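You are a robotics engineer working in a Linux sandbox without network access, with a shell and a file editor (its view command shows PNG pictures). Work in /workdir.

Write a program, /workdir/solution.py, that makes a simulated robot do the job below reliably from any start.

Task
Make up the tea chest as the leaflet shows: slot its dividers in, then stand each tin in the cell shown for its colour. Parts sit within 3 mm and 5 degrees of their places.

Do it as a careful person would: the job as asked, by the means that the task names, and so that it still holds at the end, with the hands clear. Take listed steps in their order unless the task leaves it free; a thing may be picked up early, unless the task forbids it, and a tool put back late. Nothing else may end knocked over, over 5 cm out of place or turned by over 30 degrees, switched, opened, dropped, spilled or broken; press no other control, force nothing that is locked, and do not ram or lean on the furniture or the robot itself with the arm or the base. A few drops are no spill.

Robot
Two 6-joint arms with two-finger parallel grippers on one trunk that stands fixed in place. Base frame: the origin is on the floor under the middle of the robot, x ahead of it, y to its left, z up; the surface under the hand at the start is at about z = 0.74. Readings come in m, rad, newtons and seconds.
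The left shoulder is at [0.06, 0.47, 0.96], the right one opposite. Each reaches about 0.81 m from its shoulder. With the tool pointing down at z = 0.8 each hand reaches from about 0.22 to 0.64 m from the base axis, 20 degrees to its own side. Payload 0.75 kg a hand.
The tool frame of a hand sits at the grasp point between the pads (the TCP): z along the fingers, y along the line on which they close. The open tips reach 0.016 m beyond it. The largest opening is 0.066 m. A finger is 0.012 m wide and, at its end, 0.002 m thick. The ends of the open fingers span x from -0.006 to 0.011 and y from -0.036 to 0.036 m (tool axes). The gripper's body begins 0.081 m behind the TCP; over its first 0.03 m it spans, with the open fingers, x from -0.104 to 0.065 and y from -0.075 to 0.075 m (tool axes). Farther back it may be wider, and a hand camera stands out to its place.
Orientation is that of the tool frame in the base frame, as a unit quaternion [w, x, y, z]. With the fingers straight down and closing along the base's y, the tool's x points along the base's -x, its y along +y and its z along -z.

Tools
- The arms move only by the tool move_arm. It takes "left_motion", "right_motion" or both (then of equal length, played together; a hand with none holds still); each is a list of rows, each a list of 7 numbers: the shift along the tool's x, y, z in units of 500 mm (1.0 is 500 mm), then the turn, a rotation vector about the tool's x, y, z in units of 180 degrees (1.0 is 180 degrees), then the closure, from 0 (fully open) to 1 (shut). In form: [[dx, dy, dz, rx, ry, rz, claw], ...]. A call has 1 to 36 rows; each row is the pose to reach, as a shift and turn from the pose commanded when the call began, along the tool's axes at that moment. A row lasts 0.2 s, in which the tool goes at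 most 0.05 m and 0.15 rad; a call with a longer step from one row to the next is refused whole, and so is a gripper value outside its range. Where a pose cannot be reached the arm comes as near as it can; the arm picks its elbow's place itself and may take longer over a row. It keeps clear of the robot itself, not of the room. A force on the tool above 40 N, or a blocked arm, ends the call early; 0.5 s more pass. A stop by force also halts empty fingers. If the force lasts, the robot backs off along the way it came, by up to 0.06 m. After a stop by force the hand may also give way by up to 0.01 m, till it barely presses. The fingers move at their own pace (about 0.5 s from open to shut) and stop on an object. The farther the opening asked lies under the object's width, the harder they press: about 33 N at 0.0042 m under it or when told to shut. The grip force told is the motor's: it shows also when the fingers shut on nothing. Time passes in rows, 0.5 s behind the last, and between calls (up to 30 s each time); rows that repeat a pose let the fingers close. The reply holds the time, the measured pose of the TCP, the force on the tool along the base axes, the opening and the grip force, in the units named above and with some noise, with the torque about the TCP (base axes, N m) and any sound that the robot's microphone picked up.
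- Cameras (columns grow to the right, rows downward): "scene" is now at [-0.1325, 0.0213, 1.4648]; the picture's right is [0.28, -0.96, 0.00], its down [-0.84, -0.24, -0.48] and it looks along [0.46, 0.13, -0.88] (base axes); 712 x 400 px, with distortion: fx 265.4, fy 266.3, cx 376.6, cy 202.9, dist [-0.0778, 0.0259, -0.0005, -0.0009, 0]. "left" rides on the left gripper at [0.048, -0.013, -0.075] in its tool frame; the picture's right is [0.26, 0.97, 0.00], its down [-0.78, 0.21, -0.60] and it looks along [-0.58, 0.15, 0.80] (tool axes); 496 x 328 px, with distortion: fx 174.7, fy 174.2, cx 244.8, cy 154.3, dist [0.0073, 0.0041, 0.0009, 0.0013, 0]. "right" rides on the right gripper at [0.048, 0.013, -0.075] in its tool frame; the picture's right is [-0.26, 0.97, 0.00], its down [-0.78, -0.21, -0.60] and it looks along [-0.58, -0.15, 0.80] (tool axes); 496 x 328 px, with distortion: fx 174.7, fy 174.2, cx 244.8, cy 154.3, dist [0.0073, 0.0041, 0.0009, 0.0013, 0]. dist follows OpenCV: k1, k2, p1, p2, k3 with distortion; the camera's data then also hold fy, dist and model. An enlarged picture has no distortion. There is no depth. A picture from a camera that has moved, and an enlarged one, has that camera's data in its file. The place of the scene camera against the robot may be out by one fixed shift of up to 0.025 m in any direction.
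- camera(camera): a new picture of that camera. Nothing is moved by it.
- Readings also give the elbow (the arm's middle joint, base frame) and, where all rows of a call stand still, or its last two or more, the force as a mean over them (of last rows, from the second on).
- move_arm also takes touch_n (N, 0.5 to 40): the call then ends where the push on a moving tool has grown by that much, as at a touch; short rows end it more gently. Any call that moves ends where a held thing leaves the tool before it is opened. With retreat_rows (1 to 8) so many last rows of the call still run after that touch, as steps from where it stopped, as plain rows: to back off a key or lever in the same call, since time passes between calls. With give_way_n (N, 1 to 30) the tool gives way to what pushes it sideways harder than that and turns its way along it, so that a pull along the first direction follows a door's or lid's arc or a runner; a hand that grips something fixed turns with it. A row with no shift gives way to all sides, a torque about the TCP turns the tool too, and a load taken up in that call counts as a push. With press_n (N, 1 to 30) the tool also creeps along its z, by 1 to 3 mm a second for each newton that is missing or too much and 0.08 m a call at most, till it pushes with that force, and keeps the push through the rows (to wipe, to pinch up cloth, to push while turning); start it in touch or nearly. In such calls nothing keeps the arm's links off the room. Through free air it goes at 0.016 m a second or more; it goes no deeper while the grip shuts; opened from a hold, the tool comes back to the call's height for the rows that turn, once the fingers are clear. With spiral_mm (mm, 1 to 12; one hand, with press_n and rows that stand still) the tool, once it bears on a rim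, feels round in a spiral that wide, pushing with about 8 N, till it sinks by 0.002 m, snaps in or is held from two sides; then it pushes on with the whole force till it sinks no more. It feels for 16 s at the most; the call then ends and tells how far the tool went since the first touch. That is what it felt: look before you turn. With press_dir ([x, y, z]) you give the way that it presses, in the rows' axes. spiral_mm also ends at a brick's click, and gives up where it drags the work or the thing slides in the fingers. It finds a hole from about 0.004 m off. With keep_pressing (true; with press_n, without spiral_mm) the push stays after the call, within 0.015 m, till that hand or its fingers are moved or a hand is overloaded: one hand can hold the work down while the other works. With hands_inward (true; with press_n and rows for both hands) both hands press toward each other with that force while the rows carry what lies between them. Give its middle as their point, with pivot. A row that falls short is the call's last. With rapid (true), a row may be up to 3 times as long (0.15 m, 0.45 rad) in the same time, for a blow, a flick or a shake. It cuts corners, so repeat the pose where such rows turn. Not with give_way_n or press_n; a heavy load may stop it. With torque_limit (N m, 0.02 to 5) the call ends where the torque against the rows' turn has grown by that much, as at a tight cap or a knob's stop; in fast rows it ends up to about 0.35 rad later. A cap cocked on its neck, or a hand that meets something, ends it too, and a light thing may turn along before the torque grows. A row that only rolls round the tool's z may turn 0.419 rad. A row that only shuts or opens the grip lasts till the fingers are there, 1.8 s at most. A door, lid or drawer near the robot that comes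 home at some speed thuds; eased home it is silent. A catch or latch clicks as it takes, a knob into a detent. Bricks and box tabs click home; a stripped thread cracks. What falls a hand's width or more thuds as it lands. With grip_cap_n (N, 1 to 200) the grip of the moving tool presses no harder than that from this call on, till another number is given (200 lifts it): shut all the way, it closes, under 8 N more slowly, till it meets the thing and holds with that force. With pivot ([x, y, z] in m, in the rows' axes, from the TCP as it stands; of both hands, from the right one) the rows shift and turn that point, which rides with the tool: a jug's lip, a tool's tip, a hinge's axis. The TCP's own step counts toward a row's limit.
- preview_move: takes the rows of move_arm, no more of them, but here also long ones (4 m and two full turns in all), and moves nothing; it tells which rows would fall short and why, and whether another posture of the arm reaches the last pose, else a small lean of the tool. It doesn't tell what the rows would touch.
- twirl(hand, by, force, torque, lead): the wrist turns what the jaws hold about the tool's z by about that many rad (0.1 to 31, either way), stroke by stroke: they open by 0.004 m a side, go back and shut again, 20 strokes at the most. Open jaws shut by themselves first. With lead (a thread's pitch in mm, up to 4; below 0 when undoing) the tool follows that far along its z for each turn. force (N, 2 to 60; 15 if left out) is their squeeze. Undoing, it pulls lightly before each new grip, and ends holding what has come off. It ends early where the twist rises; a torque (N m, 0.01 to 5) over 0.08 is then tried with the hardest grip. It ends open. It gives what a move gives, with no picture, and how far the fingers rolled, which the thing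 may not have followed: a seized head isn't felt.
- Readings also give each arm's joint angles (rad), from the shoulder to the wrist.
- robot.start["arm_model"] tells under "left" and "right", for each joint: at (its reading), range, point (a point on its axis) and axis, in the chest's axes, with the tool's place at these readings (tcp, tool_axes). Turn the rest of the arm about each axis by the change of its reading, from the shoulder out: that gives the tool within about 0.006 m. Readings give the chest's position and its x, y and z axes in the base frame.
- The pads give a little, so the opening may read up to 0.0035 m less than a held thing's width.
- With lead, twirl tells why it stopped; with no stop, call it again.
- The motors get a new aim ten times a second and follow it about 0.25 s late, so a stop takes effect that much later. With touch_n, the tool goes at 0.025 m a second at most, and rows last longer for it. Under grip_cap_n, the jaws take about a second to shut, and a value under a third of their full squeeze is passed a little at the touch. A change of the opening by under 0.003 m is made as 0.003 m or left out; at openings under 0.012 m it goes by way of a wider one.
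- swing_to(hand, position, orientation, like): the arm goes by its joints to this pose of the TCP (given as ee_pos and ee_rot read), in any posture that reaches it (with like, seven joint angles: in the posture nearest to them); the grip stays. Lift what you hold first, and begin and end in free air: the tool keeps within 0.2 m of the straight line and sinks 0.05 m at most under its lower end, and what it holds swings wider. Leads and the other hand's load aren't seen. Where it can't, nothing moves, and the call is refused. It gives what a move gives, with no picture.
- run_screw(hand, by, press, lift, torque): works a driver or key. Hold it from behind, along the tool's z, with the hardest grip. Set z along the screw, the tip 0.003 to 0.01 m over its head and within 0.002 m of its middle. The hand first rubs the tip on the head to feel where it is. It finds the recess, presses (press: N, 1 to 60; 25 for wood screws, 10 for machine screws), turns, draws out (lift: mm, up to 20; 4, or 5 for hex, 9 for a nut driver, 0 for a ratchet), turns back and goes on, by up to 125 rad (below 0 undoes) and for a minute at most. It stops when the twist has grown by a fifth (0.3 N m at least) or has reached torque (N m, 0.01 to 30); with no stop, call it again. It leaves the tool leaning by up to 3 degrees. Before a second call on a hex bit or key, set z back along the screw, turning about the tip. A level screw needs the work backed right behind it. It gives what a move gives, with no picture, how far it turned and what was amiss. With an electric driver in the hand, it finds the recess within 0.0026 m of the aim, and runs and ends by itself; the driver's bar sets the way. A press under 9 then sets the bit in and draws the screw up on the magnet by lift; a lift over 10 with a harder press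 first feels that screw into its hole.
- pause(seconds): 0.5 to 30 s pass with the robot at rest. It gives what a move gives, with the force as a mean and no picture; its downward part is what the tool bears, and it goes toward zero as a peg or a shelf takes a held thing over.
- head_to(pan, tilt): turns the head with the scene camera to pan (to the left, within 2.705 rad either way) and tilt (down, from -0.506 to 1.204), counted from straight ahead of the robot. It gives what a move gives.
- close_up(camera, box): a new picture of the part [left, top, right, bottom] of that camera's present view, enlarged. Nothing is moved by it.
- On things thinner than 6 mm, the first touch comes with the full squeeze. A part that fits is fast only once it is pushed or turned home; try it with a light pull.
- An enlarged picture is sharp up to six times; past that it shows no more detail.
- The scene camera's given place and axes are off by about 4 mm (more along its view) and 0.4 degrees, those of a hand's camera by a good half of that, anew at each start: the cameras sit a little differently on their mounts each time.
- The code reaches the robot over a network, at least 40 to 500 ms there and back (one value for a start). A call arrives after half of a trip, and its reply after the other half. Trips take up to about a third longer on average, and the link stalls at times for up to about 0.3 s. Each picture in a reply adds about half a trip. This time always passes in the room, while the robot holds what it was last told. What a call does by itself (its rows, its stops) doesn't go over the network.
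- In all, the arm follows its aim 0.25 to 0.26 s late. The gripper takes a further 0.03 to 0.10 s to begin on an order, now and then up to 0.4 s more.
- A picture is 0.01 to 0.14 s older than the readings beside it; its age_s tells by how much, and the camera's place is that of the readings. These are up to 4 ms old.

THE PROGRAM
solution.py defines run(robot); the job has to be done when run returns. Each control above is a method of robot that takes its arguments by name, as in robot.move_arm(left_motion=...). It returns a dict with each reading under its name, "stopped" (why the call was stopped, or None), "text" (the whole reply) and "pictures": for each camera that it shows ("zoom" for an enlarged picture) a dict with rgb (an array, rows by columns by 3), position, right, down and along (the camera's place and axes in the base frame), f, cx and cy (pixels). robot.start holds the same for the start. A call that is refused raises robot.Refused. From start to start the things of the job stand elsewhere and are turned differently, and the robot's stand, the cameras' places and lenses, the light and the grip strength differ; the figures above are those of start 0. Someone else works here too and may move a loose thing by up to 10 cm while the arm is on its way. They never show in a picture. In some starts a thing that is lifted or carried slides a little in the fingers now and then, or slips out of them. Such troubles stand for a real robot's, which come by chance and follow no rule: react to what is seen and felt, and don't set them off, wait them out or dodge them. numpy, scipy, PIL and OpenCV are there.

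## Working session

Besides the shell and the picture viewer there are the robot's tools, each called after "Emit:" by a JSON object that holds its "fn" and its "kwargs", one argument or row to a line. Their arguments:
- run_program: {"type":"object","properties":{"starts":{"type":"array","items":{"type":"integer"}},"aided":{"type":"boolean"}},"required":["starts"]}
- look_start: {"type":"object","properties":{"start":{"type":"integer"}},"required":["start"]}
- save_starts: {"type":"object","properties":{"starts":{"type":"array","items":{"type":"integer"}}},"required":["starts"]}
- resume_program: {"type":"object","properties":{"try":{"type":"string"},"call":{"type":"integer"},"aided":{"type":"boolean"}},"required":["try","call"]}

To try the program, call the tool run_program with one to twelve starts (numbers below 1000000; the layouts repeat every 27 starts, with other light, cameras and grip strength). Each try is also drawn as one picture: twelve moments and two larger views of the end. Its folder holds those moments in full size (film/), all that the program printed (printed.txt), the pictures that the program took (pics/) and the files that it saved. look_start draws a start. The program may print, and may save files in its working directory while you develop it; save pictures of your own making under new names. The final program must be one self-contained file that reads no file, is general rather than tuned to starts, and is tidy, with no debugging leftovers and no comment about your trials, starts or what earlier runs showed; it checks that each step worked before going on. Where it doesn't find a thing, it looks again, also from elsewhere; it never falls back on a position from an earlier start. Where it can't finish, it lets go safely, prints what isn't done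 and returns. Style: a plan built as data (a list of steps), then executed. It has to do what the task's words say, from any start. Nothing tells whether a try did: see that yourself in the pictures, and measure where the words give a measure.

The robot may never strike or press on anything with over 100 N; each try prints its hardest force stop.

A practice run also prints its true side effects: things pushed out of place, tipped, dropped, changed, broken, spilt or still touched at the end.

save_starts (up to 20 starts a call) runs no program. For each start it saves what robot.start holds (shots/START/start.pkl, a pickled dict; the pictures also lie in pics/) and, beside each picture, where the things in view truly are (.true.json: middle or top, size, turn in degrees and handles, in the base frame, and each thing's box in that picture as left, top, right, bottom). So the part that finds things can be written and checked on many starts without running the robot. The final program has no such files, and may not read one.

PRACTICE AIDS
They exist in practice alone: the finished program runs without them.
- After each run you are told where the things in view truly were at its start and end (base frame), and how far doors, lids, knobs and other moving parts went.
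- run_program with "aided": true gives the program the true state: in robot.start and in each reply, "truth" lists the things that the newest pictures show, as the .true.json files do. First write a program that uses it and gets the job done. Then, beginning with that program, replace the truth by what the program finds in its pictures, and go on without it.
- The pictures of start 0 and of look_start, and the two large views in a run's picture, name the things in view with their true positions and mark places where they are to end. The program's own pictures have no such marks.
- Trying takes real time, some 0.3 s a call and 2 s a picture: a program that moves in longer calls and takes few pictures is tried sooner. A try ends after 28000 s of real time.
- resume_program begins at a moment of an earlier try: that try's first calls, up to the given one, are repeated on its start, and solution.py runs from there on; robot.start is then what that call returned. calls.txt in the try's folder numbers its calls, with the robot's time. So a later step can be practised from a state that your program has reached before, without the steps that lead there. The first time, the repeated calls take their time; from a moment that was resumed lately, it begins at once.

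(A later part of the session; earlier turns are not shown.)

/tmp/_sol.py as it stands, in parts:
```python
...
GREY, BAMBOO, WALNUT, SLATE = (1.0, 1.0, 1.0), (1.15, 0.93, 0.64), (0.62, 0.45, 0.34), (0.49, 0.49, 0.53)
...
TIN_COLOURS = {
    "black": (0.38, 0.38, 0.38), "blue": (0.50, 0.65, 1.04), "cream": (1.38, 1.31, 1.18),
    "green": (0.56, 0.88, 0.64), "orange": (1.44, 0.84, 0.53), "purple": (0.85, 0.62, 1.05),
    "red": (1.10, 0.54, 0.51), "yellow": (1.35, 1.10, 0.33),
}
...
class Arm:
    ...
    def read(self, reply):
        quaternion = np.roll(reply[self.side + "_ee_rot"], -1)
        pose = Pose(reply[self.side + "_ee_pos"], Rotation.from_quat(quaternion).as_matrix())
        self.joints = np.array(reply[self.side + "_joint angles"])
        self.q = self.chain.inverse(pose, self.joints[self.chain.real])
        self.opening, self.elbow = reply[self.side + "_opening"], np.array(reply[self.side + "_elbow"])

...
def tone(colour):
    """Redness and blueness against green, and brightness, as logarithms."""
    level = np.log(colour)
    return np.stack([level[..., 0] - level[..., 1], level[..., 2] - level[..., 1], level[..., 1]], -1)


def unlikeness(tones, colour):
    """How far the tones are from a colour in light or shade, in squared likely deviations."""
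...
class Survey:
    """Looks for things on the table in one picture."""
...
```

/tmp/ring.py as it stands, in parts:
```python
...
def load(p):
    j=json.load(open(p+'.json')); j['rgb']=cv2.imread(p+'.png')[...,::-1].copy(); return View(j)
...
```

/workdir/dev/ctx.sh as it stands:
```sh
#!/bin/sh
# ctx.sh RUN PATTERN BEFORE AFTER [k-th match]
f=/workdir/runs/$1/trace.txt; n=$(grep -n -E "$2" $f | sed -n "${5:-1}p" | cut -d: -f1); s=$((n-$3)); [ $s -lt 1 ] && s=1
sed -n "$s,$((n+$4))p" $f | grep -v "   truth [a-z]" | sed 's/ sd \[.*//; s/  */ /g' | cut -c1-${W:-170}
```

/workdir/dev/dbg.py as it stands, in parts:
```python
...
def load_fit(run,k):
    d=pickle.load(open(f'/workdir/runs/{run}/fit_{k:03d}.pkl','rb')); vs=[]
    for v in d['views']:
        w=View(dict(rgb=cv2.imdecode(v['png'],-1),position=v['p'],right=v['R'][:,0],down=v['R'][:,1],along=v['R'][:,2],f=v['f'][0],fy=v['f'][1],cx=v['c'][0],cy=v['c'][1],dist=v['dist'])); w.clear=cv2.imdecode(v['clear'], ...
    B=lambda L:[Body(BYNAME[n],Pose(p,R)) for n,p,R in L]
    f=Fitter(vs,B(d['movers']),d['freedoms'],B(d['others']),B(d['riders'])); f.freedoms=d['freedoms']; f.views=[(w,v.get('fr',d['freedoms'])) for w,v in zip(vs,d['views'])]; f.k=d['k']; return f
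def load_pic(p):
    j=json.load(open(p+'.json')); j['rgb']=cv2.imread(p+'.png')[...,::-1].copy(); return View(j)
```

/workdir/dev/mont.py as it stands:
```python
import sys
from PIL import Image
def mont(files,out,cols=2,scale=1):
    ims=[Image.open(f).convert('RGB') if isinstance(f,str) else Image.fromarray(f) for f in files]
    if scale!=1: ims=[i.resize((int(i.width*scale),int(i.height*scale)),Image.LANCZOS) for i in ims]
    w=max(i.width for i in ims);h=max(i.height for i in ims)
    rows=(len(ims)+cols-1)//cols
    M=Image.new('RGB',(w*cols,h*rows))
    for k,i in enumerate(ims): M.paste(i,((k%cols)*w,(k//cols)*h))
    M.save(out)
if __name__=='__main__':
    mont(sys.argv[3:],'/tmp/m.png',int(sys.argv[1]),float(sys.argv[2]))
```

```bash
cd /workdir && for a in "16 purple" "27 purple" "29 cream" "31 red" "35 long" "35 cream" "36 cream" "38 blue"; do set -- $a; echo "== $a"; W=130 dev/ctx.sh 029_start$1 "TROUBLE the $2" 14 12 1 | grep -E "TROUBLE|fit[0-9]+ |TAKE|errs|CLOSE|CONFIRM" | tail -7; done
```

```text
== 16 purple
[393 664s] errs {'chest': (4,), 'blue': (6,), 'black': (5,), 'purple': (5,), 'green': (5,), 'yellow': (3,), 'stand': (7,)}
[394 664s] fit197 purple v1 sc 0.78 n 208 d [ 1.14 -1.06 -1.21] [-0.18 -0.25 -0. ]
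[394 664s] TAKE purple tin right cost 1.4 lean 10 grip [ 1.62 0. 49. ] back [0. 0. 1.]
[396 673s] fit198 purple v1 sc 0.00 n 133 d [-0. 0. 0.] [ 0. 0. -0.]
[396 673s] TROUBLE the purple tin is not where it was expected
[399 680s] fit199 chest v1 sc 0.83 n 271 d [0.44 2.59 0.57] [ 0.01 -0.02 0.61]
[400 680s] fit200 chest v1 sc 0.70 n 1250 d [ 0.54 0.09 -0.25] [ 0.02 -0.03 0.03]
== 27 purple
[625 985s] fit277 purple v1 sc 0.74 n 207 d [ 0.79 -0.68 -0.4 ] [-0.26 -0.18 -0. ]
[625 985s] TAKE purple tin right cost 3.4 lean 20 grip [ 3.87 0. 53.5 ] back [0. 0. 1.]
[627 994s] fit278 purple v1 sc 0.00 n 145 d [-0. -0. -0.] [-0. -0. -0.]
[627 994s] TROUBLE the purple tin is not where it was expected
[630 1002s] fit279 chest v1 sc 0.86 n 165 d [ 3.54 1.46 -0.14] [ 0.02 0.01 -0.32]
[631 1002s] fit280 chest v1 sc 0.70 n 677 d [ 0.39 0.49 -0.06] [-0.01 0.05 0.13]
[632 1002s] errs {'chest': (1,), 'purple': (3,)}
== 29 cream
[721 1158s] fit322 cream v1 sc 0.06 n 149 d [0.15 0.95 0.01] [-0.01 -0.01 -0. ]
[721 1158s] TROUBLE the cream tin is not where it was expected
[721 1158s] fit323 green v1 sc 0.85 n 147 d [0.1 0.82 0.02] [-0.04 -0.01 0. ]
[721 1158s] fit324 orange v1 sc 0.82 n 155 d [-0.31 1.91 0.03] [-0.03 -0.04 0. ]
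[721 1158s] fit325 purple v1 sc 0.88 n 149 d [-1.11 0.6 0.02] [ 0. -0.01 0. ]
[721 1158s] fit326 red v1 sc 0.87 n 145 d [0.52 1.27 0.02] [-0.06 -0.01 -0. ]
[721 1158s] fit327 yellow v1 sc 0.78 n 144 d [ 0.52 -0.03 0. ] [-0.06 -0.02 -0. ]
== 31 red
[408 718s] fit213 red v1 sc 0.72 n 187 d [-0.52 -0.41 -1.43] [ 0.01 -0.16 -0. ]
[408 718s] TAKE red tin left cost 7.2 lean 29 grip [ 6. 0. 49.] back [0. 0. 1.]
[410 731s] fit214 red v1 sc 0.72 n 140 d [-1.43 0.17 0.8 ] [ 0.03 -0.11 -0. ]
[413 734s] fit215 red v1 sc 0.01 n 161 d [-0.02 -0.61 0. ] [-0. 0. 0.]
[413 734s] TROUBLE the red tin is not where it was expected
[416 743s] fit216 chest v1 sc 0.88 n 195 d [-1.09 -0.7 0.7 ] [ 0.03 0.02 -1.18]
[417 743s] fit217 chest v1 sc 0.70 n 909 d [-0.11 -0.31 -0.64] [ 0.07 0.13 -0.01]
== 35 long
[75 140s] fit42 long v3 sc 0.74 n 454 d [ 0.17 -0.07 0.26] [-0.29 -0.14 0.2 ]
[78 147s] CONFIRM left long divider
[80 149s] fit43 chest v1 sc 0.80 n 394 d [-0.17 0.91 0.07] [0.03 0.12 0.02]
[80 149s] fit44 long v1 sc 0.34 n 66 d [-0. 0.37 -0.44] [-0.05 0.46 -0.02]
[80 149s] TROUBLE the long divider is not where it was expected
[85 167s] fit45 chest v1 sc 0.88 n 288 d [ 1.51 -1.51 0.13] [-0. -0.01 2.26]
[86 167s] fit46 chest v1 sc 0.86 n 736 d [-0.45 -0.14 -0.19] [-0.02 0.01 0.08]
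== 35 cream
[554 934s] fit255 cream v1 sc 0.74 n 158 d [ 1.93 -0.24 0.69] [0.04 0.08 0. ]
[554 934s] TAKE cream tin left cost 1.5 lean 0 grip [-0.5 0. 49. ] back [0. 0. 1.]
[556 945s] fit256 cream v1 sc 0.07 n 113 d [3.56 2.28 0.16] [ 0.01 -0.01 -0. ]
[556 945s] TROUBLE the cream tin is not where it was expected
[559 956s] fit257 chest v1 sc 0.90 n 199 d [ 0.05 -0.09 0.46] [-0. -0. 0.05]
[560 956s] fit258 chest v1 sc 0.85 n 598 d [-0.13 -0.31 -0.77] [-0.02 -0.01 0.06]
[561 956s] errs {'chest': (9,), 'cream': (7,)}
== 36 cream
[255 482s] errs {'chest': (1,), 'orange': (6,), 'purple': (8,), 'red': (4,), 'black': (9,), 'green': (9,), 'blue': (7,), 'yellow':
[256 482s] fit151 cream v1 sc 0.72 n 205 d [-0.61 -0.16 0.37] [ 0.02 -0. 0. ]
[256 482s] TAKE cream tin left cost 2.3 lean 20 grip [ 3.87 0. 49. ] back [0. 0. 1.]
[258 496s] fit152 cream v1 sc 0.02 n 144 d [-0.57 -1.14 -0.02] [-0. 0. 0.]
[258 496s] TROUBLE the cream tin is not where it was expected
[261 505s] fit153 chest v1 sc 0.91 n 310 d [0.85 1.05 0.23] [-0.03 -0. -0.73]
[262 505s] fit154 chest v1 sc 0.77 n 1351 d [ 0.59 -0.47 -0.01] [-0.02 -0.05 -0.02]
== 38 blue
[454 850s] errs {'chest': (6,), 'blue': (6,), 'cream': (3,), 'purple': (1,)}
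[455 850s] fit220 blue v1 sc 0.78 n 173 d [ 0.79 0.03 -1.17] [ 0.03 -0.1 0. ]
[455 850s] TAKE blue tin left cost 4.7 lean 29 grip [ 6. 0. 49.] back [0. 0. 1.]
[457 860s] fit221 blue v1 sc 0.01 n 138 d [ 0.53 -2.39 0.04] [-0.01 -0. 0. ]
[457 860s] TROUBLE the blue tin is not where it was expected
[460 869s] fit222 chest v1 sc 0.92 n 209 d [-0.95 2.54 0.16] [ 0.02 -0.01 0.93]
[461 869s] fit223 chest v1 sc 0.76 n 1045 d [ 0.52 0.28 -0.66] [0.13 0.13 0.11]
```

```bash
cd /workdir && W=150 dev/ctx.sh 029_start16 "TROUBLE the blue tin is not seated" 26 60 1 | grep -v "scan\|mine chest" | cut -c1-130 | head -75
```

```text
[576 972s] r n6 cont err [ 1.11 -1.46 -3. ] [-0.42 -0.05 -0.02] dq [-1.8 4. 1.1 -2.3 1.2 -1.5] z 101.4 op 44.0
[576 972s] PRESS_HOME right 
[577 973s] r n3 cont err [-0.09 -0.3 1.6 ] [-0.05 -0.14 -0.13] dq [ 1.2 -3. 0.6 -4.5 4.1 4.3] z 95.2 op 44.0
[578 974s] r n3 cont err [-0.09 0.16 0.59] [ 0.07 -0.13 -0.02] dq [ 0.8 -1.1 1. -4.3 -0.8 3.9] z 87.8 op 44.0
[579 975s] r n3 cont err [ 0.72 -0.35 0.16] [ 0.03 -0.13 0.12] dq [-1.3 -1.5 3.2 -2.4 -3.8 -0.9] z 80.5 op 44.0
[580 977s] r n2 cont err [ 0.17 -0.18 -0.04] [ 0.09 0.04 -0.19] dq [-0.1 -0.3 0.9 -1.8 -0.4 5.2] z 75.3 op 44.0
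[580 977s] OBSERVE right 
[582 977s] fit257 chest v1 sc 0.80 n 94 d [0.33 4.33 0.09] [-0.01 -0.01 0.06]
[582 977s] fit258 chest v1 sc 0.71 n 371 d [ 0.12 -3.88 -0.47] [0.03 0.11 0.09]
[582 977s] fit259 blue v2 sc 0.64 n 92 d [-0.97 -0.28 0.12] [-0.02 0.48 0.01]
[582 977s] hold: pad in part [ 9.68 0.27 52.74] lat -0.27 roll,yaw [0.01 0.02] lean -37.86
[582 977s] TRUE [0.325, 0.129, 0.784] -6.0 0 mine [325.04 125.07 784.06] rel [-0.57 -0.34 0.17]
[582 977s] CENTRE right 
[583 979s] r n2 cont err [-0.8 -1.76 -4.66] [-0.52 0.46 -0.02] dq [-0.9 5.1 1.6 10.2 2.8 -7.6] z 71.3 op 44.0
[584 980s] r n2 cont err [-1.13 1.31 1.26] [0.39 0.23 0.31] dq [-0.1 -2.7 1.6 9.8 -7.2 -8. ] z 71.7 op 44.0
[585 983s] r n3 cont err [ 0.99 -1.16 -0.11] [-0.15 0.13 -0.36] dq [-1.5 -0.2 -0.8 1.4 5.5 2. ] z 75.8 op 44.0
[586 984s] r n3 cont err [ 0.53 -1.25 0.84] [-0.29 0.16 0.02] dq [ -2.1 -3.2 0.8 9.2 5.6 -11.3] z 71.3 op 44.0
[587 986s] r n3 cont err [1.1 0.6 3.08] [-0.09 -0.3 -0.39] dq [ 1.4 0.3 -10.5 -6.5 13.6 5.8] z 79.0 op 44.0
[588 988s] r n5 cont err [ 0.37 -0.93 0.78] [-0.06 -0.19 0.2 ] dq [-0.9 -4.7 7.3 -3.9 -3.5 -1.4] z 71.2 op 44.0
[588 988s] centred [-0.01 -0.67 0.27]
[588 988s] LET_GO right
[590 991s] r n6 cont err [2.24 0.52 3.83] [ 0.25 -0.11 -0.47] dq [-1.8 -1.5 -8.9 -1.1 7.9 4. ] z 96.3 op 54.0
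[591 993s] r n3 free err [0.81 0.82 2.71] [-0.02 -0.01 -0.18] dq [ -0.2 1.7 -12.8 3.5 11.5 -3.9] z 129.1 op 54.0
[591 993s] CONFIRM right blue tin
[593 994s] fit260 chest v1 sc 0.58 n 130 d [-0.1 0.18 -0.49] [-0.05 0.2 -0.08]
[593 994s] fit261 blue v1 sc 0.88 n 113 d [ 0.28 -3.96 0.11] [ 0.07 -0.04 0. ]
[593 994s] TROUBLE the blue tin is not seated
[593 994s] RECOVER
[594 996s] r n5 cont err [ 1.34 -0.95 0.74] [-0.21 -0.17 -0.33] dq [-0.6 0.4 -3.5 -5.7 7.6 4.4] z 163.4 op 65.9
[594 996s] PUT_IN blue tin
[594 996s] SURVEY
[596 1005s] r n38 free err [-0.43 -2.48 1.07] [-0.23 -0.05 -0.2 ] dq [-8.6 0.6 -4. -3.4 0.9 -5.4] z 341.0 op 65.9
[597 1005s] fit262 chest v1 sc 0.78 n 199 d [0.28 2.22 0.79] [-0.02 0. -2.26]
[598 1005s] fit263 chest v1 sc 0.67 n 982 d [ 0.59 0.26 -0.58] [ 0.01 -0.01 -0.02]
[599 1005s] errs {'chest': (4,), 'black': (5,), 'stand': (7,), 'blue': (3,)}
[599 1005s] LOCATE blue tin
[599 1005s] REVIEW blue tin
[599 1005s] fit264 blue v1 sc 0.90 n 153 d [0.32 0.77 0.04] [-0. 0.06 0. ]
[599 1005s] PUT_IN black tin
[599 1005s] SURVEY
[600 1005s] fit265 chest v1 sc 0.81 n 178 d [0.31 2.26 0.66] [-0.02 0. -2.24]
[601 1005s] fit266 chest v1 sc 0.72 n 881 d [ 0.56 0.28 -0.54] [ 0.03 -0. -0.03]
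[602 1005s] errs {'chest': (4,), 'black': (5,), 'stand': (7,)}
[602 1005s] LOCATE black tin
[603 1005s] fit267 black v1 sc 0.80 n 203 d [ 3.13 0.52 -1.37] [ 0.1 -0.22 0. ]
[603 1005s] TAKE black tin left cost 2.1 lean 10 grip [ 1.62 0. 49. ] back [0. 0. 1.]
[604 1016s] l n19 free err [-1.6 -1.56 2.89] [ 0.11 -0.23 -0.1 ] dq [ 5.6 -5.8 0.9 -5.3 3. 5.7] z 117.9 op 65.6
[605 1016s] fit268 black v1 sc 0.68 n 121 d [ 0.72 -1.36 1.34] [-0.01 0.03 0. ]
[607 1019s] l n5 free err [-0.84 -1.3 1.75] [ 0.1 -0.04 -0.51] dq [ 3. -1.4 -3.6 -1. 5.7 -5.6] z 90.9 op 65.6
[608 1019s] fit269 black v1 sc 0.68 n 142 d [-0.06 0.01 0.11] [-0. -0.02 -0. ]
[608 1019s] CLOSE_ON black tin left cost 2.1 lean 10 grip [ 1.62 0. 49. ] back [0. 0. 1.]
[609 1021s] l n5 free err [-0.72 0.53 -0.55] [0.12 0.13 0.25] dq [ 0.4 -0.3 2.3 -1.2 1. 5.4] z 67.0 op 65.6
[610 1022s] l n2 free err [-0.81 0.03 -3.27] [ 0.08 0.26 -0.02] dq [ 0.2 5.9 0. 2.3 -1.6 -1.1] z 58.2 op 65.6
[611 1024s] LIFT left
[612 1026s] l n6 cont err [ 1.26 -0.2 1.16] [-0.13 -0.32 -0.1 ] dq [-0.7 -1.5 -0.6 -1.6 -3.6 -1.8] z 78.5 op 44.6
[612 1026s] CHECK_HOLD left
[614 1026s] fit270 black v2 sc 0.69 n 181 d [-0.57 0.24 0.08] [ 0.04 -0.1 0. ]
[614 1026s] hold: pad in part [ 0.54 -0.21 44.75] lat 0.21 roll,yaw [-0.04 -0. ] lean -9.56
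[614 1026s] TRUE [0.49, 0.12, 0.794] -107.0 0 mine [492.06 113.82 794.33] rel None
[615 1029s] l n7 free err [ 1.05 -0.26 -0.65] [ 0.01 0.25 -0. ] dq [ -1.8 7.2 -11.2 3. 7.5 -2.4] z 153.4 op 44.6
[616 1031s] l n8 free err [ 0.64 -0.69 1.71] [-0.3 -0.2 -0.15] dq [-0.6 -3. -0.6 0.6 -2.8 -3.4] z 155.6 op 44.6
[616 1031s] LOWER left 
[616 1031s] OBSERVE left 
[618 1031s] fit271 chest v1 sc 0.71 n 727 d [-0.11 0.22 0. ] [ 0.11 -0.04 -0.02]
[618 1031s] fit272 chest v1 sc 0.64 n 244 d [-0.05 0.26 0.09] [ 0. 0.07 -0.03]
[618 1031s] fit273 black v2 sc 0.62 n 181 d [-0.39 0.13 0.14] [-0.06 0.19 -0.01]
[618 1031s] hold: pad in part [ 0.78 -0.18 44.61] lat 0.18 roll,yaw [0.06 0. ] lean -9.75
[618 1031s] TRUE [0.321, 0.078, 0.872] -109.0 0 mine [322.24 73.69 871.76] rel [ 0.31 -0.05 -0.25]
[619 1035s] l n7 free err [ 0.1 0.57 -0.76] [-0.07 -0.1 0.41] dq [ 0. -0.8 4.6 -2.9 -5.5 8.9] z 114.0 op 44.6
[620 1037s] l n3 free err [0.1 0.36 0.13] [-0.04 -0.13 0.05] dq [ 0.1 -1.8 2.9 -2.2 -2.9 2.2] z 107.9 op 44.6
[621 1039s] l n6 cont err [ 0.4 -0.46 -0.3 ] [ 0.01 -0.04 -0.1 ] dq [-0. 2.1 -2.4 -0.4 0.1 -1.6] z 96.4 op 44.6
[621 1039s] PRESS_HOME left 
[622 1040s] l n3 cont err [-0.3 -0.31 -0.33] [0.19 0.15 0.15] dq [ 1. 2.9 -4.4 -0.1 5.8 3.6] z 87.5 op 44.6
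[623 1042s] l n3 cont err [-0.59 0.69 -0.51] [0.19 0.15 0.16] dq [ 0.3 0.6 0.5 -0.1 3.2 3. ] z 79.1 op 44.6
[624 1043s] l n3 cont err [-0.38 -0.59 0.23] [-0.28 0.07 -0.48] dq [ -0.8 -1.4 2. 7.3 -4.4 -13.7] z 72.5 op 44.6
```

```bash
cd /workdir && W=250 dev/ctx.sh 029_start32 "TROUBLE the green tin" 14 32 1 | cut -c1-220
```

```text
[580 928s] SURVEY
[581 934s] r n27 free err [ 0.61 0.71 -0.94] [ 0. -0.12 0.03] dq [ 3.5 -0.6 3.5 0.9 -4.8 3.1] z 339.0 op 65.9
[582 934s] scan bamboo 0.45 [411. 90.] 9
[582 934s] fit250 chest v1 sc 0.85 n 152 d [ 1.86 -0.12 1.09] [ 0.01 -0.03 1.38]
[583 934s] fit251 chest v1 sc 0.82 n 610 d [ 0.22 -0.21 -0.94] [-0.1 -0.08 0.06]
[584 934s] scan ink 0.68 [594. -18.] -98
[584 934s] scan yellow 0.8 [ 495. -150.] 0
[584 934s] scan green 0.78 [222. 51.] 0
[584 934s] scan slate 0.6 [300. 321.] -86
[584 934s] errs {'chest': (4,), 'yellow': (2,), 'green': (33,), 'stand': (6,)}
[584 934s] mine chest [413.11 90. 740. ] 10.4 {'leaflet': [594, -18, 740], 'yellow tin': [498, -150, 740], 'green tin': [248, 54, 740], 'stand': [300, 321, 740]}
[584 934s] LOCATE green tin
[585 934s] fit252 green v1 sc 0.13 n 204 d [-0.82 2.43 0.09] [-0.06 0.08 -0. ]
[585 934s] REVIEW green tin
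[585 934s] TROUBLE the green tin is not in its cell
[585 934s] SEARCH green tin
[586 934s] EXAMINE green tin 
[589 944s] l n28 free err [ 0.29 -1.04 0.64] [-0.31 -0.12 0.29] dq [ 0.8 -1.4 0.5 1.7 -5.9 3.8] z 204.4 op 65.9
[591 948s] l n18 free err [-1.33 0.6 -1.23] [-0.14 0.25 -0.15] dq [ 0.1 -2.7 8.6 4.9 -6.5 -4.1] z 180.7 op 65.9
[592 948s] fit253 green v3 sc 0.28 n 225 d [-2.44 2.31 -0.34] [ 2.94 2.91 -0.03]
[592 948s] fit254 green v3 sc 0.26 n 245 d [-0.24 1.42 -4.18] [2.47 2.44 0.04]
[592 948s] fit255 green v3 sc 0.64 n 266 d [16.65 1.12 0.26] [ 0.69 -19.71 -0.29]
[592 948s] fit256 green v3 sc 0.32 n 219 d [ 1.58 -1.16 -1.67] [-0.25 -2.09 0.06]
[592 948s] fit257 green v3 sc 0.25 n 257 d [-1.41 0.41 -0.06] [-0.04 3.26 0.02]
[592 948s] fit258 green v3 sc 0.20 n 323 d [0.3 0.73 2.33] [-1.77 8.41 0.27]
[592 948s] fit259 green v3 sc 0.17 n 341 d [3.08 1.67 3.86] [ 3.86 -5.16 0.12]
[592 948s] fit260 green v3 sc 0.35 n 210 d [-1.06 -1.1 2.71] [-5.2 2.01 -0.31]
[592 948s] fit261 green v3 sc 0.18 n 312 d [-0.59 0.07 0.65] [-1.52 -1.36 0.02]
[592 948s] fit262 green v3 sc 0.18 n 341 d [-0.69 -3.88 4.39] [-2.6 5.59 -0.58]
[592 948s] found [218.95 48.96 773. ] tilt 0 axis [-0. 0. 1.] [([0.215, 0.048, 0.773], 0)]
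[592 948s] TAKE green tin left cost 1.3 lean 0 grip [-0.5 0. 49. ] back [0. 0. 1.]
[593 955s] l n15 free err [0.58 0.39 0.3 ] [ 0.05 -0.1 0.26] dq [-0.6 -0.8 0.2 -2.2 0.8 5. ] z 116.3 op 65.9
[594 955s] fit263 green v1 sc 0.67 n 111 d [ 0.37 -1.2 0.08] [-0. 0.02 0. ]
[596 958s] l n5 free err [ 0.05 -0.87 1.45] [-0.15 -0.05 0.12] dq [ 0.5 -1.8 -2.5 0.2 1.5 2.5] z 91.4 op 65.9
[597 958s] fit264 green v1 sc 0.66 n 143 d [0.16 0.29 0. ] [ 0.01 0.01 -0. ]
[597 958s] CLOSE_ON green tin left cost 1.3 lean 0 grip [-0.5 0. 49. ] back [0. 0. 1.]
[598 960s] l n6 free err [-0.67 -0.11 0.78] [-0.03 -0.11 -0.14] dq [ 2.2 -2.5 1.4 -2. -0. 0.8] z 67.9 op 65.9
[599 961s] l n3 free err [-1.35 0.97 -0.99] [ 0.33 0.21 -0.01] dq [1.4 1.9 0.7 1.8 4.2 0.1] z 60.1 op 65.9
[600 962s] LIFT left
[601 964s] l n6 cont err [ 0.77 -0.51 -0.93] [-0.14 -0.19 -0.06] dq [-0.2 1.9 0.2 -2.6 -5.5 0.2] z 79.2 op 44.6
[601 964s] CHECK_HOLD left
[603 964s] fit265 green v2 sc 0.67 n 138 d [-0.23 0.03 0.48] [-0. -0.01 0. ]
[603 964s] hold: pad in part [-1.78 -0.03 47.56] lat 0.03 roll,yaw [0. 0.] lean 0.35
[603 964s] TRUE [0.216, 0.047, 0.792] 3.0 0 mine [220.5 47.51 792.73] rel None
[604 967s] l n7 free err [-0.44 0.29 -0.03] [ 0.23 0.24 -0.29] dq [-0.4 1.9 -3. 2.6 6.3 -6.5] z 156.3 op 44.6
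[605 970s] l n13 free err [-1.28 -1.09 -0.98] [ 0.27 -0.16 0. ] dq [ 5.8 3.1 -1.5 -5.3 0.7 7.8] z 155.3 op 44.6
[605 970s] LOWER left 
```

```bash
cd /workdir && ls runs/028_start14/pics | head -5; ls runs/028_start14/pics | wc -l; cat > /tmp/t.py <<'P'
exec(open('/workdir/dev/dbg.py').read())
ims=[]
for run,k in (('028_start13',46),('028_start14',58),('028_start5',32),('028_start10',82)):
    f=load_fit(run,k); v=f.views[0][0]; s=Survey(v)
    sh=(np.dstack([s.shares['walnut'],s.shares['bamboo'],s.shares['black']])*255).astype(np.uint8)
    ims+=[v.rgb,sh]
mont(ims,'/tmp/m.png',2,1)
P
python /tmp/t.py
```

```text
000_left.json
000_left.png
000_right.json
000_right.png
000_scene.json
134
```

View /tmp/m.png

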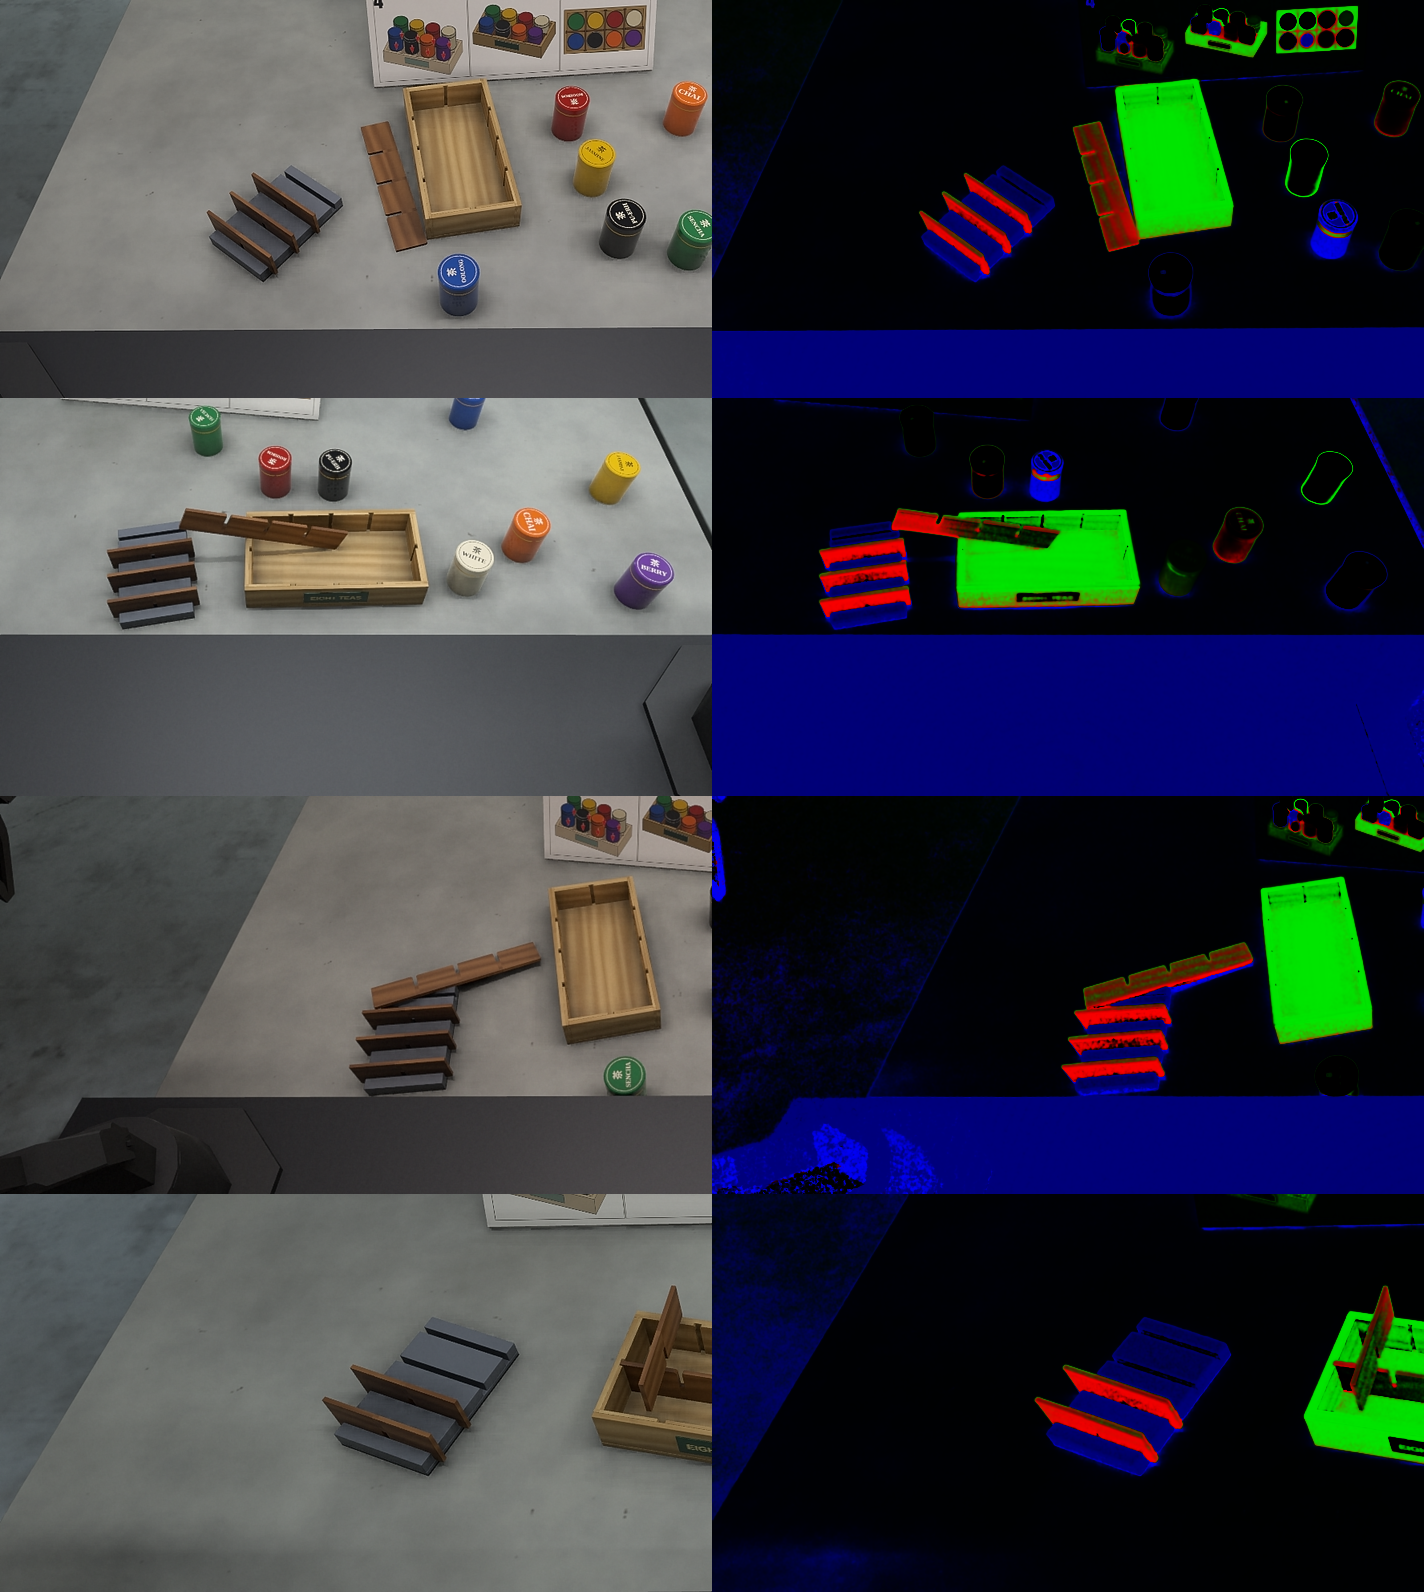

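```bash
cd /workdir && cat > /tmp/t.py <<'P'
exec(open('/workdir/dev/dbg.py').read())
pts={('028_start13',46):dict(flat=(388,165),flat2=(405,230),rack=(240,228),floor=(470,170),front=(475,228),inwall=(440,98),rim=(412,130),orange=(683,120),red=(570,125)),
('028_start14',58):dict(out=(205,122),inch=(300,136),inch2=(330,140),rack=(150,155),floor=(370,160),front=(280,198),inwall=(390,126),floorsh=(290,152)),
('028_start5',32):dict(flat=(480,168),flat2=(400,195),rack=(410,222),front=(610,232),inwall=(590,98),floor=(600,160)),
('028_start10',82):dict(short=(660,160),short2=(653,195),long=(700,205),long2=(675,195),rack=(400,200),front=(640,265),inwall=(690,140),floor=(680,225))}
print('walnut',tone(np.array(WALNUT)),'bamboo',tone(np.array(BAMBOO)),'orange',tone(np.array(TIN_COLOURS['orange'])),'red',tone(np.array(TIN_COLOURS['red'])))
for (run,k),d in pts.items():
    f=load_fit(run,k); v=f.views[0][0]; s=Survey(v)
    print(run)
    for n,(x,y) in d.items():
        t=np.median(s.tones[y-2:y+3,x-2:x+3].reshape(-1,3),0)
        print('  ',n,t,'hue %.0f str %.2f'%(np.degrees(np.arctan2(t[1],t[0])),np.hypot(*t[:2])),'unl w %.1f b %.1f o %.1f'%tuple(unlikeness(t,c) for c in (WALNUT,BAMBOO,TIN_COLOURS['orange'])))
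P
python /tmp/t.py
```

```text
walnut [ 0.32 -0.28 -0.8 ] bamboo [ 0.21 -0.37 -0.07] orange [ 0.54 -0.46 -0.17] red [ 0.71 -0.06 -0.62]
028_start13
   flat [ 0.34 -0.34 -0.47] hue -45 str 0.49 unl w 2.6 b 4.7 o 1.3
   flat2 [ 0.33 -0.26 -0.58] hue -39 str 0.42 unl w 1.5 b 7.0 o 2.0
   rack [-0.04  0.11 -0.56] hue 108 str 0.12 unl w 17.3 b 16.1 o 15.0
   floor [ 0.17 -0.34  0.06] hue -63 str 0.38 unl w 13.4 b 1.1 o 7.1
   front [ 0.18 -0.32 -0.85] hue -61 str 0.37 unl w 4.9 b 2.0 o 6.4
   inwall [ 0.29 -0.49 -0.49] hue -59 str 0.57 unl w 10.9 b 1.2 o 5.0
   rim [ 0.19 -0.34 -0.02] hue -61 str 0.39 unl w 11.4 b 0.7 o 6.0
   orange [ 0.65 -0.56 -0.71] hue -40 str 0.86 unl w 10.7 b 31.6 o 1.0
   red [ 0.8  -0.03 -1.22] hue -2 str 0.80 unl w 72.4 b 131.6 o 37.7
028_start14
   out [ 0.39 -0.41 -1.31] hue -46 str 0.57 unl w 2.2 b 12.0 o 5.9
   inch [ 0.46 -0.63 -1.02] hue -54 str 0.78 unl w 14.6 b 11.2 o 6.9
   inch2 [ 0.46 -0.66 -1.08] hue -55 str 0.81 unl w 17.2 b 12.3 o 8.5
   rack [ 0.27 -0.15 -1.58] hue -29 str 0.31 unl w 3.8 b 18.6 o 12.4
   floor [ 0.16 -0.29  0.12] hue -60 str 0.33 unl w 12.4 b 1.7 o 7.0
   front [ 0.16 -0.33 -0.93] hue -63 str 0.37 unl w 5.7 b 2.6 o 7.3
   inwall [ 0.31 -0.54 -0.81] hue -60 str 0.62 unl w 12.7 b 3.4 o 7.0
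   floorsh [ 0.17 -0.3  -0.31] hue -60 str 0.34 unl w 7.5 b 0.4 o 5.2
028_start5
   flat [ 0.31 -0.28 -0.36] hue -42 str 0.42 unl w 3.0 b 4.9 o 1.9
   flat2 [ 0.31 -0.3  -0.33] hue -44 str 0.44 unl w 3.4 b 4.0 o 1.8
   rack [ 0.29 -0.12 -1.93] hue -23 str 0.31 unl w 8.4 b 27.8 o 19.1
   front [ 0.18 -0.37 -0.87] hue -64 str 0.41 unl w 7.0 b 2.1 o 7.2
   inwall [ 0.32 -0.55 -0.75] hue -60 str 0.64 unl w 13.8 b 3.5 o 7.0
   floor [ 0.18 -0.36  0.1 ] hue -63 str 0.40 unl w 14.6 b 1.3 o 7.5
028_start10
   short [ 0.41 -0.59 -0.83] hue -55 str 0.72 unl w 12.5 b 7.3 o 5.4
   short2 [ 0.41 -0.57 -0.8 ] hue -54 str 0.70 unl w 10.7 b 6.6 o 4.7
   long [ 0.45 -0.73 -1.26] hue -58 str 0.86 unl w 25.5 b 15.3 o 13.6
   long2 [ 0.47 -0.72 -1.32] hue -57 str 0.86 unl w 23.4 b 16.4 o 13.0
   rack [ 0.26 -0.1  -1.54] hue -22 str 0.28 unl w 5.2 b 19.7 o 13.2
   front [-0.   -0.   -0.08] hue -145 str 0.00 unl w 15.6 b 10.1 o 11.8
   inwall [ 0.3  -0.52 -0.7 ] hue -60 str 0.60 unl w 11.9 b 2.5 o 6.2
   floor [ 0.2  -0.33 -0.24] hue -59 str 0.39 unl w 8.0 b 0.2 o 4.7
```

```bash
cd /workdir && cat > /tmp/t.py <<'P'
exec(open('/workdir/dev/dbg.py').read())
ims=[]
for run,a,b in (('028_start13',45,60),('028_start14',66,80),('028_start5',44,58),('028_start10',116,136)):
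    fs=sorted(glob.glob(f'runs/{run}/pics/*zoom*.json')); L=[(int(os.path.basename(f)[:3]),json.load(open(f))['f'],f[:-5]) for f in fs]
    print([(n,round(f)) for n,f,_ in L][:30])
P
python /tmp/t.py; head -c 600 runs/028_start14/calls.txt; grep -n "SURVEY\|DROP" runs/028_start14/trace.txt | head
```

```text
[(9, 451), (10, 1403), (37, 454), (38, 1403), (39, 454), (40, 593), (41, 454), (42, 1403), (43, 593), (44, 454), (45, 1403), (47, 593), (48, 1152), (63, 1114), (72, 454), (73, 1403), (74, 593), (75, 1165), (76, 454), (77, 454), (78, 691), (98, 454), (99, 1403), (100, 593), (101, 1202), (103, 1165), (104, 454), (105, 454), (106, 694), (115, 454)]
[(9, 453), (10, 1924), (38, 453), (39, 1924), (66, 450), (68, 1924), (69, 450), (70, 584), (71, 450), (72, 1924), (73, 584), (74, 450), (75, 1924), (76, 584), (77, 1126), (90, 1084), (97, 450), (98, 1924), (99, 584), (100, 1126), (101, 450), (102, 450), (104, 678), (111, 450), (112, 709), (120, 450), (121, 637), (133, 450), (134, 1924), (135, 584)]
[(9, 452), (10, 1305), (38, 454), (39, 1305), (40, 454), (41, 587), (42, 454), (43, 1305), (44, 587), (45, 454), (46, 1305), (47, 587), (49, 1125), (62, 1074), (70, 454), (71, 1305), (72, 587), (73, 1119), (75, 454), (76, 454), (77, 671), (88, 454), (89, 1305), (90, 587), (92, 1079), (98, 454), (99, 1305), (100, 587), (101, 1079)]
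[(9, 452), (10, 1648), (37, 444), (38, 1648), (39, 444), (40, 579), (41, 444), (42, 1648), (43, 579), (44, 444), (45, 1648), (46, 579), (47, 1167), (61, 1118), (70, 444), (71, 1648), (72, 579), (73, 1168), (74, 444), (75, 444), (76, 693), (94, 1117), (102, 1672), (103, 388), (106, 1648), (107, 450), (112, 1657), (113, 516), (116, 1657), (117, 525)]
1 6.0 s move_arm
2 6.9 s swing_to
3 10.5 s move_arm
4 11.3 s swing_to
5 12.7 s head_to
6 12.8 s camera
7 12.9 s close_up
8 13.6 s close_up
9 19.6 s move_arm
10 19.7 s camera
11 24.0 s move_arm
12 24.1 s camera
13 28.4 s move_arm
14 28.5 s camera
15 33.5 s move_arm
16 33.6 s camera
17 40.1 s move_arm
18 47.9 s move_arm
19 48.9 s move_arm
20 49.0 s camera
21 54.2 s move_arm
22 54.3 s camera
23 59.0 s move_arm
24 59.0 s camera
25 63.9 s move_arm
26 64.0 s camera
27 70.3 s move_arm
28 70.4 s close_up
29 70.9 s close_up
30 77.0 s move_arm
31 77.1 s camera
32 81.6 s move_arm
33 81.7 s camera
34 86.191:[52 128s] SURVEY
109:[55 128s] SURVEY
145:[72 156s] DROP long divider share 0.57 [338.5   52.75 872.11]
150:[74 159s] SURVEY
225:[104 233s] SURVEY
251:[112 248s] SURVEY
```

```bash
cd /workdir && cat > /tmp/t.py <<'P'
exec(open('/workdir/dev/dbg.py').read())
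ims=[]
for run,a,b in (('028_start13',44,72),('028_start14',74,97),('028_start5',45,70),('028_start10',44,70)):
    A,B=[load_pic(f'runs/{run}/pics/{n:03d}_zoom') if os.path.exists(f'runs/{run}/pics/{n:03d}_zoom.png') else load_pic(glob.glob(f'runs/{run}/pics/{n:03d}*zoom*.png')[0][:-4]) for n in (a,b)]
    d=np.abs(np.log((B.smooth+8)/(A.smooth+8))).max(2)
    print(np.percentile(d,[50,90,99]))
    ims+=[B.rgb,np.dstack([np.clip(d/0.3,0,1)*255]*3).astype(np.uint8)]
mont(ims,'/tmp/m.png',2,1)
P
python /tmp/t.py
```

```text
[0.01 0.02 0.38]
[0.01 0.02 0.32]
[0.01 0.03 0.27]
[0.01 0.02 0.29]
```

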